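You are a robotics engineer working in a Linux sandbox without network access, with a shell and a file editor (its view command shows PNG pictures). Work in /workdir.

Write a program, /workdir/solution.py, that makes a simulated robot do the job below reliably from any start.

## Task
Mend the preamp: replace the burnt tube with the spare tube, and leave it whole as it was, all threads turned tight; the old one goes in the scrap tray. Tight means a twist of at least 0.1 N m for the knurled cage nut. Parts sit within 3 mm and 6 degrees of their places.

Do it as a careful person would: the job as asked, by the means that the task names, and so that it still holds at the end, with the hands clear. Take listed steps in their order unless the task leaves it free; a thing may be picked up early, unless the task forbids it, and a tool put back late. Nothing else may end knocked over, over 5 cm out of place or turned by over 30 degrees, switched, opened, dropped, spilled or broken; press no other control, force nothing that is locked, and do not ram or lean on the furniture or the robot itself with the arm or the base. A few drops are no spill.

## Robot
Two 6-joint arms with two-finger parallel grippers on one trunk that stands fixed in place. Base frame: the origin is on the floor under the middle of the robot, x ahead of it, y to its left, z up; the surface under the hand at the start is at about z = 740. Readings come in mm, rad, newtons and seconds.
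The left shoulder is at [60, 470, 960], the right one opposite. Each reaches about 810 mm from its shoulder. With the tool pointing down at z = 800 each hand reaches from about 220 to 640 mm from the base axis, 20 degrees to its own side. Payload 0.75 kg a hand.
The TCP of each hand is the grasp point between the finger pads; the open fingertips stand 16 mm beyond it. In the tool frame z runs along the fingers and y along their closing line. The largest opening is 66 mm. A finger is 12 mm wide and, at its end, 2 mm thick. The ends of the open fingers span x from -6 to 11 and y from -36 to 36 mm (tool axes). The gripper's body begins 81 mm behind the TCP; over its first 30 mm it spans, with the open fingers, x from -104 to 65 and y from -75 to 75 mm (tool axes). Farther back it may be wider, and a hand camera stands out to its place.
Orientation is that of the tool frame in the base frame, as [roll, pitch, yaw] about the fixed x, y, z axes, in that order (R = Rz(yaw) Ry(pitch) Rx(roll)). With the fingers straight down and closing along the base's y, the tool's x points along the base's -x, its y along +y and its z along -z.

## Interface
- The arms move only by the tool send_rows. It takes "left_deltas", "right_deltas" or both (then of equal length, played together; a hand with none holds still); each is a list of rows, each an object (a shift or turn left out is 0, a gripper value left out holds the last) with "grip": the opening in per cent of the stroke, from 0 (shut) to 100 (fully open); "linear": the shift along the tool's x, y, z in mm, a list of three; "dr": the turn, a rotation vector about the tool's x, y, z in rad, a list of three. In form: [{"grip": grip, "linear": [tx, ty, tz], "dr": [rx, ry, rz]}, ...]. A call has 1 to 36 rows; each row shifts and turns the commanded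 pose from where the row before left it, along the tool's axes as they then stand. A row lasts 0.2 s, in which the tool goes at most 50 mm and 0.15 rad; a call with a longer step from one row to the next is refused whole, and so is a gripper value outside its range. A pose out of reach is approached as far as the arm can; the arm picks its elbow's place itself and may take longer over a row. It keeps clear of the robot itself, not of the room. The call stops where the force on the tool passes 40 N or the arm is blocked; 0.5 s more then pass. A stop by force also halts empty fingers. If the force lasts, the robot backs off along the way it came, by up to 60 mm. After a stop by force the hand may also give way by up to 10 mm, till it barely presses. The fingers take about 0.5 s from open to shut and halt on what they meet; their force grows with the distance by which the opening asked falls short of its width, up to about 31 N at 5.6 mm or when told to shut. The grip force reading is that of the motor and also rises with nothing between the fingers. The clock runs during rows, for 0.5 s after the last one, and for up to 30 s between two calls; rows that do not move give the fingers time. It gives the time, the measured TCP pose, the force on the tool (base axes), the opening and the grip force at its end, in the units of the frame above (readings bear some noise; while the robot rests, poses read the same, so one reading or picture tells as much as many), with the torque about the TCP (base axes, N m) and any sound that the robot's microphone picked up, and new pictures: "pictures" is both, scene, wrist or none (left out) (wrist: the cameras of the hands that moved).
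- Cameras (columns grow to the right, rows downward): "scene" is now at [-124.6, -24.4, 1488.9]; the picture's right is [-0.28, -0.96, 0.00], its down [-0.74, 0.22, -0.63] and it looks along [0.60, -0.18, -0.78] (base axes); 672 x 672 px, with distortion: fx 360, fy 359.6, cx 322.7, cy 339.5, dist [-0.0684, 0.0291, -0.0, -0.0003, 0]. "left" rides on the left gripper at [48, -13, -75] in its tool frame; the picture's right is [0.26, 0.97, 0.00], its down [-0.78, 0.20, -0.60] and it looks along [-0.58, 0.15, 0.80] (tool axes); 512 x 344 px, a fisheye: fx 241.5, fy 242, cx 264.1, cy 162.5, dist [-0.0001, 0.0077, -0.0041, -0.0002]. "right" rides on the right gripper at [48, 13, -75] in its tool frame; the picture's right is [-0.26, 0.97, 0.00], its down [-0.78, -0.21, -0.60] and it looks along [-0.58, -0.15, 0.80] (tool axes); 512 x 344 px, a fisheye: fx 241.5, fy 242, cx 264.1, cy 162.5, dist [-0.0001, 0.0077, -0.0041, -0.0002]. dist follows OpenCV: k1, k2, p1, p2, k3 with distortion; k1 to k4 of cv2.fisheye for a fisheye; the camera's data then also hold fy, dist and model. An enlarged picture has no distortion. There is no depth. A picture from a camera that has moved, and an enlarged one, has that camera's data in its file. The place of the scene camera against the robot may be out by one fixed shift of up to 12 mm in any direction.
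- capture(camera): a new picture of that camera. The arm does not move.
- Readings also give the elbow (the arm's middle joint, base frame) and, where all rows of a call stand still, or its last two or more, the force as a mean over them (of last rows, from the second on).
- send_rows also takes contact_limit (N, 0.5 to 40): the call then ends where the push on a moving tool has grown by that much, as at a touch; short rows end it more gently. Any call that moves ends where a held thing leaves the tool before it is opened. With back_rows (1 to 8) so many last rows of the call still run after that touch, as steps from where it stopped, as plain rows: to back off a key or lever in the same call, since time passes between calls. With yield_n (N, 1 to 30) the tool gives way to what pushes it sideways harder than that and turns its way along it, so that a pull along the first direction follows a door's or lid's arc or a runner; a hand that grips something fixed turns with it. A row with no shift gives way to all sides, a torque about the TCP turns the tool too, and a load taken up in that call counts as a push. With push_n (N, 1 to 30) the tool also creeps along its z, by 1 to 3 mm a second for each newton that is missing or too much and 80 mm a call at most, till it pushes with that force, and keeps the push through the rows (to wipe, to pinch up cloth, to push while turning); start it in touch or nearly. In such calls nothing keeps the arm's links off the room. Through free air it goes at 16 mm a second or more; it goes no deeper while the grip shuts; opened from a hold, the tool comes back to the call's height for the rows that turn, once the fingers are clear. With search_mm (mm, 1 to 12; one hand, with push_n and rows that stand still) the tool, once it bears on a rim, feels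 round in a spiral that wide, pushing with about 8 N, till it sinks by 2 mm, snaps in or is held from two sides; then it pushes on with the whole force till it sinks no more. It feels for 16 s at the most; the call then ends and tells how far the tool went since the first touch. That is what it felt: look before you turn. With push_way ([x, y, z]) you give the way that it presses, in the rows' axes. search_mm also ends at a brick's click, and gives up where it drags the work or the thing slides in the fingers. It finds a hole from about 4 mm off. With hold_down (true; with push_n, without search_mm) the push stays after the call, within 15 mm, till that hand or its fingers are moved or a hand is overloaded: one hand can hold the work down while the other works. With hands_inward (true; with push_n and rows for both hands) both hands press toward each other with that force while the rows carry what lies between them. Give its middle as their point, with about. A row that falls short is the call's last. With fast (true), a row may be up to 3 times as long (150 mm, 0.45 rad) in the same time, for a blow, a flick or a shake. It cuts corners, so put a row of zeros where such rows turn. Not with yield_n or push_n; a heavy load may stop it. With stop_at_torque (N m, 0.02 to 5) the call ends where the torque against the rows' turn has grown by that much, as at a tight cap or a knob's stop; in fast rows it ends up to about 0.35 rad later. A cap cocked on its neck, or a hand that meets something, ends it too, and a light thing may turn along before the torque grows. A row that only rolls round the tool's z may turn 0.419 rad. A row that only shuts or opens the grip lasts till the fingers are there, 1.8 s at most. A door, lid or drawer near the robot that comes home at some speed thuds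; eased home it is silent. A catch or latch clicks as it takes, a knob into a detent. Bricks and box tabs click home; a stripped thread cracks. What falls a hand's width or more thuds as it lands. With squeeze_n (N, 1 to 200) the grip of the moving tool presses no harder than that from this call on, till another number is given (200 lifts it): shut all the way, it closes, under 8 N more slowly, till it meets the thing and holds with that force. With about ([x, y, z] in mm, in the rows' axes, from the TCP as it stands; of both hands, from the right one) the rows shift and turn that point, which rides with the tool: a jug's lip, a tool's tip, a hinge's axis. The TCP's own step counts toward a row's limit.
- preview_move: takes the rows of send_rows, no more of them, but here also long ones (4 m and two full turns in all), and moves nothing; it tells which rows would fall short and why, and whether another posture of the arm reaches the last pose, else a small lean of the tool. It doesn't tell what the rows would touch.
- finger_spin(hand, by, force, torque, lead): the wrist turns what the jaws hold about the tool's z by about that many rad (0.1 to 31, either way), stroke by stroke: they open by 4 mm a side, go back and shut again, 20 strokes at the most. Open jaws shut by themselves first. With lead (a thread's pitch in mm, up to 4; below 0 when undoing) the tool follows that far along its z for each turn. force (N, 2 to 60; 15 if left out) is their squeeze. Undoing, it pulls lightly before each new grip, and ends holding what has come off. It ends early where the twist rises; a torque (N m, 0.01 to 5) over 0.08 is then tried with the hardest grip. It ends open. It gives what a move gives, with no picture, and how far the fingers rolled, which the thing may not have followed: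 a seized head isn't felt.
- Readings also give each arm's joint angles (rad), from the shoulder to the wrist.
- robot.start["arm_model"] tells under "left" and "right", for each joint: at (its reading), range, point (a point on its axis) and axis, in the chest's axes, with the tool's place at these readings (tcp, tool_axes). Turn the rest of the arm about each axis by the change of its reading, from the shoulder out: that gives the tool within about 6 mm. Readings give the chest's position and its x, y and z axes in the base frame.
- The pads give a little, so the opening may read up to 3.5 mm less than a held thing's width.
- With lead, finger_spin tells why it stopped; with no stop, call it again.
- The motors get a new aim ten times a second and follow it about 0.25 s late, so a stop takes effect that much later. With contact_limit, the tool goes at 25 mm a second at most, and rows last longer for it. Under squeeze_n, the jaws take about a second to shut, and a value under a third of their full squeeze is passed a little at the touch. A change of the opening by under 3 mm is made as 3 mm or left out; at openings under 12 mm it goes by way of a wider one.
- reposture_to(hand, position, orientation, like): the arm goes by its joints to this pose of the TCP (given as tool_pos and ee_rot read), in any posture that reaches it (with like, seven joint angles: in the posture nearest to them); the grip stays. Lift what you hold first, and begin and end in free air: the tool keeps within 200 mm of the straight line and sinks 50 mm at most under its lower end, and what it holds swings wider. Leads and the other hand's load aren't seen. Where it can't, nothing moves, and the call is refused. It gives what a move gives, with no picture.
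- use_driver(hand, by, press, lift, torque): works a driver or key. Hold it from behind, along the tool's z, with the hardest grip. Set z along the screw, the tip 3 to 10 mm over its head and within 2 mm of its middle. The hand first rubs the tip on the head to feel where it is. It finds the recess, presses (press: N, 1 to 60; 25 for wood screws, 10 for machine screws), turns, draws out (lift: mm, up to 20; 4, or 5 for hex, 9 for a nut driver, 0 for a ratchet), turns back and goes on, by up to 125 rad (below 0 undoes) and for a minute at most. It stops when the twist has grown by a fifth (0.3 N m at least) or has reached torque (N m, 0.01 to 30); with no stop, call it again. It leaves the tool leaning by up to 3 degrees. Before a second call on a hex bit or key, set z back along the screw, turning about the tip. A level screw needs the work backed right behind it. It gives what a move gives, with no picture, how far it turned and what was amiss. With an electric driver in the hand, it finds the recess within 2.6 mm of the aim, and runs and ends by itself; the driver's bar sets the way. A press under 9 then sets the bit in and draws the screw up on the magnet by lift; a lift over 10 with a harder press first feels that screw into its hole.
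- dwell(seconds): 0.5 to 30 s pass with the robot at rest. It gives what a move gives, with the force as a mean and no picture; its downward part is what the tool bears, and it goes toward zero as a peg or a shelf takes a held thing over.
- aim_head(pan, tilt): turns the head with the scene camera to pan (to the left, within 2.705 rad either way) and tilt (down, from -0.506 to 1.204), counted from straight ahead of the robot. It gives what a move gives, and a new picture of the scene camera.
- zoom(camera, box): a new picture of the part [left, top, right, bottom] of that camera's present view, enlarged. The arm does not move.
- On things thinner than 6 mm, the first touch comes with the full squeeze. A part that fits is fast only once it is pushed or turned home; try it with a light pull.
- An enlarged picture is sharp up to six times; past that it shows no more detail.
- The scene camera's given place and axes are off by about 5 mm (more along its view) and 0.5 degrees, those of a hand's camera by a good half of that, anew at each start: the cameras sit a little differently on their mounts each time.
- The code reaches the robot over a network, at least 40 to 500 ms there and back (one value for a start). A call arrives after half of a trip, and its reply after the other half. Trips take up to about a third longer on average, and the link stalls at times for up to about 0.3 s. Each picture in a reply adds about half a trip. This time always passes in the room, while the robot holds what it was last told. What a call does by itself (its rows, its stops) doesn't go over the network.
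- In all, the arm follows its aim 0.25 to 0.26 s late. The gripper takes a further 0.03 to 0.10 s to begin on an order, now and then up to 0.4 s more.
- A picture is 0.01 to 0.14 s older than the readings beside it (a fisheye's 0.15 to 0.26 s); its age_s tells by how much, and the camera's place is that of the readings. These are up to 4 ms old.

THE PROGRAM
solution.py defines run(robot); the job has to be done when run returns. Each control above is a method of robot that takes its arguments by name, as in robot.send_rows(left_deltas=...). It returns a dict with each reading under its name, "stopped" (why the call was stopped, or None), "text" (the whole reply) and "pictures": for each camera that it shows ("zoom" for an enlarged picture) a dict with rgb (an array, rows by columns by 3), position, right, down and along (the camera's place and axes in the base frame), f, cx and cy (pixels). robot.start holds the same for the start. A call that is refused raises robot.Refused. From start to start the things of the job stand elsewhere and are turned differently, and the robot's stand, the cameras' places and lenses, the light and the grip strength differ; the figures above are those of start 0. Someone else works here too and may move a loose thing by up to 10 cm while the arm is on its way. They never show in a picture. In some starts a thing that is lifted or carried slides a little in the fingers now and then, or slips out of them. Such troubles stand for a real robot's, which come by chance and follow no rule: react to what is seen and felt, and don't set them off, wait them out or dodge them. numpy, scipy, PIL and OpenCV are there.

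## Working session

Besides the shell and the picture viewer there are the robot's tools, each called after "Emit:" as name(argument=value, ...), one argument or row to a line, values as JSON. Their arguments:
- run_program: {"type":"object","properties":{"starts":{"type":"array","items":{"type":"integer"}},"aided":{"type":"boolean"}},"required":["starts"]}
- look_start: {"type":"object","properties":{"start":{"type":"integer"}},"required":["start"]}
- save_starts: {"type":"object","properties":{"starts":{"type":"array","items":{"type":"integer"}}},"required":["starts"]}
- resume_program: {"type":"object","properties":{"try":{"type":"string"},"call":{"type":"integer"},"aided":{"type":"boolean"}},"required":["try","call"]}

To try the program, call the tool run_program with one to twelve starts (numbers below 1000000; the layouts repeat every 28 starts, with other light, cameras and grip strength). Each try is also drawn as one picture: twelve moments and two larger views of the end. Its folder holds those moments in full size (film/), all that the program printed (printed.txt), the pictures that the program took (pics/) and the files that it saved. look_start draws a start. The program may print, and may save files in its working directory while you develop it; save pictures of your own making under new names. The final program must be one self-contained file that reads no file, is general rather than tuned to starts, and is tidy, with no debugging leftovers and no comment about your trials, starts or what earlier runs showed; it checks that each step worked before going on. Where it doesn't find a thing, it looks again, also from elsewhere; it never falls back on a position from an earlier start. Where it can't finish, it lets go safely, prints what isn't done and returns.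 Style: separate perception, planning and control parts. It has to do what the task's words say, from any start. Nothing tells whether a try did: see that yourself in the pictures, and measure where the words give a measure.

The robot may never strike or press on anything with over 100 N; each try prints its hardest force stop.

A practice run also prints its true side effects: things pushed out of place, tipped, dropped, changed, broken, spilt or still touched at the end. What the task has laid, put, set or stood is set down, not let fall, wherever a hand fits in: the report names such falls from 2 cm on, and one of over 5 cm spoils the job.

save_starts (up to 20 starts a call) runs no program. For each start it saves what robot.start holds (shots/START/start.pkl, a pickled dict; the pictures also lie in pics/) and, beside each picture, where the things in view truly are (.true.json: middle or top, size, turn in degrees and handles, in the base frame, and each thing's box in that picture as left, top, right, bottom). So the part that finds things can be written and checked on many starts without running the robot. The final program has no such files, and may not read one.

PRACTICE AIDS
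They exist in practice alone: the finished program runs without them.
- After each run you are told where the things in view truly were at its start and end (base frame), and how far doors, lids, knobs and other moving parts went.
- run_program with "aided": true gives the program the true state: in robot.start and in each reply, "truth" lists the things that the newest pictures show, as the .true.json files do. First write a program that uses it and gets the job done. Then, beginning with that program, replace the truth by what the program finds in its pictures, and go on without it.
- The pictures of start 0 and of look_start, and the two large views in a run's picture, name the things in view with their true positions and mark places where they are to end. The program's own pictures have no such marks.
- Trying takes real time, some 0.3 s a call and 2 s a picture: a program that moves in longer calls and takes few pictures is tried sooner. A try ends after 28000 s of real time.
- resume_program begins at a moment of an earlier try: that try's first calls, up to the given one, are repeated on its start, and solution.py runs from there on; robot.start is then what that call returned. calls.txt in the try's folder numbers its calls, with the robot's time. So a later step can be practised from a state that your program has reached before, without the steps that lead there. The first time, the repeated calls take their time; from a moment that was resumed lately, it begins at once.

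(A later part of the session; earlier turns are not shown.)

Emit:
run_program(
  starts=[3,4],
  aided=true,
)

```text
start 3: the program ran to its end; ended at 856 s after 579 calls; force stops 0; side effects: none; picture: runs/031_start3/film.png
truly, at the start (base frame, mm): clamp bar middle [457.0, 60.0, 868.0], turned -90.0 degrees; tube cage middle [457.0, 60.0, 841.0], turned -90.0 degrees; left tube middle [457.0, 107.0, 830.0], turned -90.0 degrees; spare tube middle [347.0, 63.0, 754.0], turned -9.0 degrees; right tube middle [457.0, 13.0, 830.0], turned -90.0 degrees; knurled cage nut middle [457.0, 148.0, 881.0], turned -90.0 degrees; knurled cage nut middle [457.0, -28.0, 881.0], turned -90.0 degrees; burnt tube middle [457.0, 60.0, 830.0], turned -90.0 degrees; scrap tray top [424.0, -205.0, 744.0], turned -52.0 degrees; scrap tray middle [424.0, -205.0, 753.0], turned -52.0 degrees; tube stand middle [298.0, 246.0, 749.0], turned -87.0 degrees; tube preamp middle [495.0, 60.0, 811.0], turned -90.0 degrees; preamp leaflet middle [733.0, 116.0, 873.0], turned -96.0 degrees
truly, at the end (base frame, mm): clamp bar middle [456.0, 60.0, 868.0], turned -90.0 degrees; tube cage middle [456.0, 60.0, 841.0], turned -90.0 degrees; left tube middle [457.0, 107.0, 830.0], turned -90.0 degrees; spare tube middle [457.0, 60.0, 830.0], turned 156.0 degrees; right tube middle [456.0, 13.0, 830.0], turned -90.0 degrees; knurled cage nut middle [507.0, 281.0, 746.0], turned -139.0 degrees; knurled cage nut middle [296.0, -108.0, 746.0], turned -120.0 degrees; burnt tube middle [432.0, -206.0, 758.0], turned 61.0 degrees; scrap tray top [424.0, -205.0, 744.0], turned -52.0 degrees; purple t-shirt middle [492.0, 734.0, 766.0], its own corners (two of the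 hem, then the upper outer ends) [[510.0, 726.0, 741.0], [476.0, 785.0, 741.0], [454.0, 821.0, 745.0], [558.0, 661.0, 741.0]], the middle of its top edge [492.0, 849.0, 741.0], 24% lying open
.73 [ 1.2  2.1 -0.2] [ 0.  -0.  -0.6]
  #561 t828 find_preamp True [449.22  62.47 740.  ] yaw -0.56 offset [-7.87  2.34  0.  ] fix [-6.5  1.3  6.2] [-0.1 -0.5  0. ]
===== fasten left nut
CHECKPOINT 561 call 561 t 828.1
   fit#563 search n=58 s=0.93 [2.6 2.6 0. ] [-0.  0. -0.]
  #563 t828 search left nut True [left nut: est-true [1.5 0.3 0. ] tilt 0.0/0 yaw -0.0/-139.0 true [507.0, 281.0, 746.0]]
  #563 t828 plan_carry left nut l 0.6: [501. 283. 756.] lean 0 az -180 camdn e1.4 r0.0 -> [290.  75. 756.] lean 0 az -180 camdn e1.6 r0.0
  #565 t835 go left [501. 283. 811.] miss [ 0.  -2.1  3.9] [-0.2 -0.1 -0.2] q [0.38 0.66 1.44 0.02 1.07 0.03]
   fit#567 locate n=93 s=0.47 [-1.2 -0.7  1.9] [ 0.1  0.4 -0. ]
   fit#567 locate n=93 s=0.47 [0.7 1.3 2. ] [ 0.1  0.4 -0. ]
   fit#567 register n=93 s=0.45 [ 0.6 -0.1  0.6] [ 0.   0.1 -0.1]
  #567 t836 locate False [left nut: est-true [1.5 0.3 0. ] tilt 0.0/0 yaw -0.0/-139.0 true [507.0, 281.0, 746.0]]
Setback while trying to screw the left nut tight: the left nut is not where it was.
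===== recover
CHECKPOINT 567 call 567 t 836.4
  #568 t841 go left [ 250.  550. 1080.] miss [-2.  -1.5  0.4] [0.1 0.2 0.2] q [-0.39 -0.45  1.94  0.02  1.69 -0.49]
   fit#572 find_preamp n=930 s=0.73 [ 1.2  2.1 -0. ] [-0.  -0.  -0.6]
  #572 t843 find_preamp True [449.22  62.46 740.  ] yaw -0.56 offset [-7.87  2.34  0.  ] fix [-6.4  1.3  6.2] [-0.1 -0.5  0. ]
===== fasten left nut
CHECKPOINT 572 call 572 t 843.1
   fit#574 search n=58 s=0.92 [2.7 2.6 0. ] [-0.  0. -0.]
  #574 t843 search left nut True [left nut: est-true [1.5 0.3 0. ] tilt 0.0/0 yaw -0.0/-139.0 true [507.0, 281.0, 746.0]]
  #574 t843 plan_carry left nut l 0.6: [501. 283. 756.] lean 0 az -180 camdn e1.4 r0.0 -> [290.  75. 756.] lean 0 az -180 camdn e1.6 r0.0
  #576 t850 go left [501. 283. 811.] miss [0.8 0.6 1.8] [-0.1 -0.2 -0.1] q [0.39 0.66 1.44 0.02 1.08 0.03]
   fit#578 locate n=95 s=0.45 [-1.2 -0.7  2.2] [ 0.1  0.4 -0.1]
   fit#578 locate n=95 s=0.45 [ 0.8 -2.7  2.2] [ 0.1  0.4 -0.1]
   fit#578 register n=93 s=0.44 [ 0.6 -0.1  0.7] [ 0.   0.1 -0. ]
  #578 t851 locate False [left nut: est-true [1.5 0.3 0. ] tilt 0.0/0 yaw -0.0/-139.0 true [507.0, 281.0, 746.0]]
Setback while trying to screw the left nut tight: the left nut is not where it was.
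===== leave
CHECKPOINT 578 call 578 t 851.4
  #579 t856 go left [ 250.  550. 1080.] miss [ 0.4  0.7 -1.7] [-0.1  0.1  0.1] q [-0.38 -0.46  1.94  0.02  1.7  -0.47]
LEFT ['screw the left nut tight', 'screw the right nut tight'] t 855.7

start 4: the program ran to its end; ended at 1000 s after 602 calls; force stops 0; side effects: none; picture: runs/031_start4/film.png
truly, at the start (base frame, mm): clamp bar middle [407.0, 60.0, 868.0], turned -90.0 degrees; tube cage middle [407.0, 60.0, 841.0], turned -90.0 degrees; left tube middle [407.0, 107.0, 830.0], turned -90.0 degrees; spare tube middle [543.0, 279.0, 754.0], turned 82.0 degrees; right tube middle [407.0, 13.0, 830.0], turned -90.0 degrees; knurled cage nut middle [407.0, 148.0, 881.0], turned -90.0 degrees; knurled cage nut middle [407.0, -28.0, 881.0], turned -90.0 degrees; burnt tube middle [407.0, 60.0, 830.0], turned -90.0 degrees; scrap tray top [383.0, -178.0, 744.0], turned -68.0 degrees; scrap tray middle [383.0, -178.0, 753.0], turned -68.0 degrees; tube stand middle [309.0, 214.0, 749.0], turned -88.0 degrees; tube preamp middle [445.0, 60.0, 811.0], turned -90.0 degrees
truly, at the end (base frame, mm): clamp bar middle [407.0, 59.0, 868.0], turned -90.0 degrees; tube cage middle [406.0, 59.0, 841.0], turned -90.0 degrees; left tube middle [407.0, 106.0, 830.0], turned -90.0 degrees; spare tube middle [407.0, 59.0, 830.0], turned 156.0 degrees; right tube middle [407.0, 12.0, 830.0], turned -90.0 degrees; knurled cage nut middle [407.0, 147.0, 881.0], turned -16.0 degrees; knurled cage nut middle [407.0, -29.0, 881.0], turned -23.0 degrees; burnt tube middle [379.0, -180.0, 758.0], turned -155.0 degrees; scrap tray top [383.0, -178.0, 744.0], turned -68.0 degrees; purple t-shirt middle [442.0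, 734.0, 766.0], its own corners (two of the hem, then the upper outer ends) [[460.0, 726.0, 741.0], [426.0, 785.0, 741.0], [404.0, 821.0, 745.0], [508.0, 661.0, 741.0]], the middle of its top edge [442.0, 849.0, 741.0], 24% lying open
.09 892.1 ]
  #558 t927 roll 5.59 -> 2.79 open 28.9 T 0.07 pos [411.53 -33.28 893.37]
  #559 t928 settle [-0.3  0.3 -0.5] [-0.7  0.8  0.1]
  #560 t929 clasp open 18.3 sq 32.6 [right nut: est-true [-0.4  0.3  0.4] tilt 0.0/0 yaw 0.2/141.0 true [407.0, -28.0, 883.0]]
  #561 t933 roll -5.60 -> -2.78 open 17.9 T -0.05 pos [411.64 -32.49 893.48]
  #562 t937 roll 5.58 -> 2.79 open 28.9 T 0.00 pos [411.15 -32.57 894.08]
  #568 t944 settle [0.2 0.  1.7] [-1.   0.8 -0.1]
  #569 t945 clasp open 18.3 sq 33.4 [right nut: est-true [-0.4  0.3 -0.5] tilt 0.0/0 yaw 0.2/177.0 true [407.0, -28.0, 883.0]]
  #570 t952 roll -5.60 -> -2.79 open 17.9 T -0.07 pos [410.75 -34.11 890.41]
  #571 t956 roll 5.59 -> 2.78 open 29.2 T 0.04 pos [409.65 -35.91 890.  ]
  #575 t960 settle [ 0.3  0.7 -0.2] [-0.1  0.1 -0.2]
  #576 t961 clasp open 18.3 sq 33.0 [right nut: est-true [-0.4  1.3 -0.3] tilt 0.0/0 yaw 0.2/-147.0 true [407.0, -29.0, 882.0]]
  #577 t964 roll -2.11 -> 0.71 open 18.3 T 0.00 pos [410.98 -32.05 892.45]
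  #578 t965 wind 0.50 T 0.102 open 18.3 sq 32.9 pos [411.42 -32.12 892.37]
  #579 t966 wind 0.30 T 0.036 open 18.3 sq 32.9 pos [411.41 -32.13 892.2 ]
  #580 t968 wind 0.10 T 0.073 open 18.3 sq 32.9 pos [411.44 -32.13 892.3 ]
  #581 t969 wind -0.10 T 0.064 open 18.3 sq 32.9 pos [411.31 -32.29 892.3 ]
  #582 t970 wind -0.29 T 0.079 open 18.3 sq 33.0 pos [411.46 -32.28 892.25]
  #583 t972 wind -0.50 T 0.099 open 17.9 sq 32.8 pos [411.38 -32.42 892.15]
  #584 t973 wind -0.69 T 0.095 open 17.9 sq 32.9 pos [411.48 -32.4  892.19]
  #585 t974 wind -0.90 T 0.147 open 17.9 sq 33.0 pos [411.49 -32.5  892.16]
  #586 t975 wind -1.09 T 0.195 open 17.9 sq 32.5 pos [411.37 -32.57 892.25]
  #587 t977 wind -1.28 T 0.250 open 17.9 sq 32.9 pos [411.29 -32.58 892.25]
  #588 t979 roll 1.00 -> -0.29 open 29.2 T 0.02 pos [411.29 -32.44 891.58]
  #595 t986 settle [0.6 0.9 1.2] [-0.5 -0.1 -0. ]
  #596 t988 clasp open 18.7 sq 33.4 [right nut: est-true [-0.4  1.3  0. ] tilt 0.0/0 yaw 0.2/-23.0 true [407.0, -29.0, 881.0]]
  #597 t989 wind -0.39 T 0.158 open 18.7 sq 33.4 pos [412.11 -32.14 890.92]
  #598 t990 wind -0.51 T 0.031 open 18.3 sq 33.0 pos [412.16 -32.14 891.01]
  #599 t992 wind -0.63 T 0.223 open 17.9 sq 33.3 pos [411.92 -32.33 891.03]
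  #601 t995 glide True miss [-0.8  0.1  2.2] [-0.   0.2  0.4] F [-4.6 -7.4 -7.1]
===== leave
CHECKPOINT 601 call 601 t 994.6
  #602 t1000 go right [ 250. -550. 1080.] miss [ 0.8 -0.1 -1.1] [-0.   0.4 -0.4] q [-0.39 -0.53  2.    0.01  1.66 -0.46]
LEFT [] t 999.6
```

```bash
cd /workdir; for r in 031_start3 031_start4; do echo == $r; head -1 runs/$r/timing.txt; tail -1 runs/$r/timing.txt; grep -E "=====|Setback|plan_carry|heard|stop|press_home|measure_seat|mottle|False|#[0-9]+ [a-z_]+:" runs/$r/printed.txt | cut -c1-230; done
```

```text
== 031_start3
1 capture 0.73 0 1798128515.88
579 send_rows 1.67 855.7 1798129199.88
===== orient
  #14 t11 search scrap tray False 
  #48 t58 search scrap tray False 
  #55 t68 search scrap tray False 
  #59 t76 search scrap tray False 
===== remove right nut
===== remove left nut
===== remove cage
  #211 t349 plan_carry cage l 1.6: [449.  69. 890.] lean 30 az 90 camup e1.3 r0.5 -> [416. 522. 839.] lean 30 az -0 camup e1.5 r-0.0
===== remove clamp bar
  #232 t386 plan_carry clamp bar l 1.0: [449.  68. 879.] lean 20 az 89 camup e1.2 r0.3 -> [415. 373. 756.] lean 20 az -0 camup e1.7 r0.1
===== scrap
  #256 t423 mottle 0.65
  #256 t423 mottle 0.11
  #256 t423 mottle 0.67
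  #257 t423 plan_carry tube r 2.6: [447.  56. 851.] lean 30 az -106 camup e0.9 r0.3 -> [ 408. -190.  774.] lean 48 az 143 camdn e1.7 r-1.0
   #270 send_rows: None ['heard: pop']
===== fit spare tube
  #285 t466 plan_carry spare tube l 3.3: [339.  55. 761.] lean 13 az -95 camup e1.1 r-0.1 -> [442.  62. 842.] lean 80 az 179 camdn e1.6 r-1.8
  #319 t520 press_home False [-2.1 -0.2 -2.8] [ 0.1 -0.2 -1.4]
  #331 t533 press_home False [ 1.1 -3.   5.4] [-0.9 -0.8  0. ]
  #343 t547 press_home False [ 1.2 -1.4  6. ] [-0.7 -0.8 -0.1]
  #357 t563 press_home False [ 4.6 -3.7  8.3] [-0.9 -1.1 -0.3]
  #372 t580 press_home False [ 0.6 -1.5  8.7] [-0.6 -0.8 -0.3]
  #385 t594 press_home False [ 0.6 -3.6  9.2] [-1.7 -1.  -0.2]
Setback while trying to fit the spare tube: the spare tube does not go home.
===== recover
===== fit spare tube
  #414 t642 press_home False [ 2.9 -3.   9. ] [-0.9 -0.9 -0.5]
  #426 t656 press_home False [ 2.8 -5.1  9.2] [-1.3 -1.3 -0.8]
  #440 t672 press_home False [ 2.2 -3.1  9.7] [-0.6 -1.1 -0.6]
   #448 send_rows: None ['heard: snap']
  #449 t682 press_home True [-1.8 -0.5 -0.6] [ 0.  -0.2 -0.5]
   fit#453 measure_seat n=10 s=0.84 [-0.1  0.6 -0.9] [-0.   0.1 -0. ]
  #453 t686 measure_seat None [spare tube: est-true [-0.8 -0.2  0.5] tilt 0.0/0 yaw -0.5/156.0 true [457.0, 60.0, 830.0]]
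===== fit clamp bar
  #454 t686 plan_carry clamp bar l 0.1: [414. 372. 756.] lean 20 az -0 camup e1.7 r0.1 -> [448.  67. 879.] lean 20 az 89 camup e1.2 r0.3
  #485 t729 press_home True [-0.4  0.1  0.4] [-0.2 -0.2 -0.1]
   fit#489 measure_seat n=203 s=0.73 [-0.6  0.1  0.2] [-0.2 -0.2 -0.2]
  #489 t734 measure_seat [-0.6  0.1  0.2] [-0.2 -0.2 -0.2] [clamp bar: est-true [ 1.  -0.  -0.5] tilt 0.0/0 yaw -0.5/-90.0 true [456.0, 60.0, 868.0]]
===== fit cage
  #490 t734 plan_carry cage l 0.4: [416. 522. 839.] lean 30 az -0 camup e1.5 r-0.0 -> [449.  68. 890.] lean 30 az 90 camup e1.3 r0.5
  #523 t780 press_home False [ 4.  -3.2 10.9] [-0.4 -0.1  0.4]
  #536 t792 press_home True [-0.1 -0.1 -0.3] [-0.3 -0.2  0.1]
   fit#540 measure_seat n=385 s=0.81 [-0.6  0.2 -0.1] [ 0.2  0.5 -0.1]
  #540 t797 measure_seat [-0.6  0.2 -0.1] [ 0.2  0.5 -0.1] [cage: est-true [ 1.  -0.2  0.2] tilt 0.0/0 yaw -0.4/-90.0 true [456.0, 60.0, 841.0]]
===== fasten left nut
  #541 t797 plan_carry left nut l 0.6: [500. 284. 756.] lean 0 az -180 camdn e1.5 r0.0 -> [290.  75. 756.] lean 0 az -180 camdn e1.6 r0.0
  #545 t806 locate False [left nut: est-true [0.5 0.9 0. ] tilt 0.0/0 yaw -29.7/-139.0 true [507.0, 281.0, 746.0]]
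Setback while trying to screw the left nut tight: the left nut is not where it was.
===== recover
===== fasten left nut
  #552 t813 plan_carry left nut l 0.6: [501. 283. 756.] lean 0 az -180 camdn e1.4 r0.0 -> [290.  75. 756.] lean 0 az -180 camdn e1.6 r0.0
  #556 t821 locate False [left nut: est-true [1.3 0.2 0. ] tilt 0.0/0 yaw -0.0/-139.0 true [507.0, 281.0, 746.0]]
Setback while trying to screw the left nut tight: the left nut is not where it was.
===== recover
===== fasten left nut
  #563 t828 plan_carry left nut l 0.6: [501. 283. 756.] lean 0 az -180 camdn e1.4 r0.0 -> [290.  75. 756.] lean 0 az -180 camdn e1.6 r0.0
  #567 t836 locate False [left nut: est-true [1.5 0.3 0. ] tilt 0.0/0 yaw -0.0/-139.0 true [507.0, 281.0, 746.0]]
Setback while trying to screw the left nut tight: the left nut is not where it was.
===== recover
===== fasten left nut
  #574 t843 plan_carry left nut l 0.6: [501. 283. 756.] lean 0 az -180 camdn e1.4 r0.0 -> [290.  75. 756.] lean 0 az -180 camdn e1.6 r0.0
  #578 t851 locate False [left nut: est-true [1.5 0.3 0. ] tilt 0.0/0 yaw -0.0/-139.0 true [507.0, 281.0, 746.0]]
Setback while trying to screw the left nut tight: the left nut is not where it was.
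===== leave
== 031_start4
1 capture 0.69 0 1798128517.09
602 send_rows 1.94 999.6 1798129325.79
===== orient
===== remove right nut
===== remove left nut
===== remove cage
  #169 t302 plan_carry cage l 1.3: [412.  61. 891.] lean 20 az 90 camup e1.4 r0.3 -> [384. 495. 840.] lean 20 az 30 camup e2.0 r0.2
===== remove clamp bar
  #191 t342 plan_carry clamp bar l 1.0: [412.  61. 879.] lean 20 az 90 camup e1.4 r0.3 -> [444. 376. 756.] lean 20 az 30 camup e1.7 r0.3
===== scrap
  #213 t377 mottle 0.57
  #213 t377 mottle 0.12
  #213 t377 mottle 0.64
  #214 t377 plan_carry tube r 1.2: [411.  50. 851.] lean 30 az -105 camup e1.2 r0.3 -> [ 393. -201.  774.] lean 48 az -68 camdn e1.8 r1.1
   #224 send_rows: None ['heard: pop']
===== fit spare tube
  #239 t420 plan_carry NONE
  #239 t420 plan_carry spare tube l 7.6: [581. 273. 762.] lean 8 az 179 camdn e1.2 r-0.0 -> [466. 276. 762.] lean 8 az 60 camdn e1.7 r0.2
  #262 t464 plan_carry spare tube l 1.8: [463. 271. 761.] lean 23 az -120 camdn e1.7 r-0.5 -> [404.  56. 845.] lean 70 az 180 camup e1.7 r-1.6
   #290 send_rows: None ['heard: snap']
  #291 t510 press_home True [-1.  -0.7  2. ] [-0.  -0.4 -0.5]
   fit#295 measure_seat n=53 s=0.77 [ 0.4 -0.2 -0.1] [ 0.2 -0.6 -0. ]
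  #295 t514 measure_seat [ 0.4 -0.2 -0.1] [ 0.2 -0.6 -0. ] [spare tube: est-true [-0.2 -0.   0.5] tilt 0.0/0 yaw 179.9/156.0 true [407.0, 60.0, 830.0]]
===== fit clamp bar
  #296 t514 plan_carry clamp bar l 0.2: [444. 375. 756.] lean 20 az 30 camup e1.7 r0.3 -> [412.  61. 879.] lean 20 az 90 camup e1.4 r0.3
  #331 t563 press_home False [ 6.1 -5.4 19.9] [-0.4 -1.8 -0.6]
  #349 t582 press_home True [ 0.6 -0.7  0.6] [-0.4 -0.2  0.1]
   fit#353 measure_seat n=217 s=0.74 [ 0.2 -0.6  0.3] [-0.2  0.   0. ]
  #353 t587 measure_seat [ 0.2 -0.6  0.3] [-0.2  0.   0. ] [clamp bar: est-true [-0.7  1.1 -0.5] tilt 0.0/0 yaw -0.1/-90.0 true [408.0, 59.0, 868.0]]
===== fit cage
  #354 t587 plan_carry cage l 0.1: [384. 494. 840.] lean 20 az 30 camup e1.9 r0.1 -> [413.  61. 891.] lean 20 az 90 camup e1.4 r0.3
  #386 t632 press_home False [-0.8  4.5  6.3] [2.9 0.3 0.3]
  #403 t649 press_home True [-0.5  0.1  0. ] [-0.2 -0.1 -0.1]
   fit#407 measure_seat n=363 s=0.81 [-0.9  0.5 -0.5] [ 0.3  0.6 -0.3]
  #407 t654 measure_seat [-0.9  0.5 -0.5] [ 0.3  0.6 -0.3] [cage: est-true [ 0.4 -0.2  0.2] tilt 0.0/0 yaw 0.0/-90.0 true [407.0, 60.0, 841.0]]
===== fasten left nut
  #408 t654 plan_carry left nut l 0.5: [289. 104. 756.] lean 0 az -180 camdn e1.8 r0.0 -> [470. 254. 756.] lean 0 az -180 camdn e1.6 r0.0
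   #450 send_rows: stopped in row 12 (left hand): the torque grew by the amount asked; the commanded pose is now the measured one []
===== fasten right nut
  #506 t829 plan_carry right nut r 1.0: [290. -43. 756.] lean nan az -180 camdn e1.5 r0.0 -> [ 500. -311.  756.] lean 0 az -180 camdn e1.6 r0.0
===== leave
```

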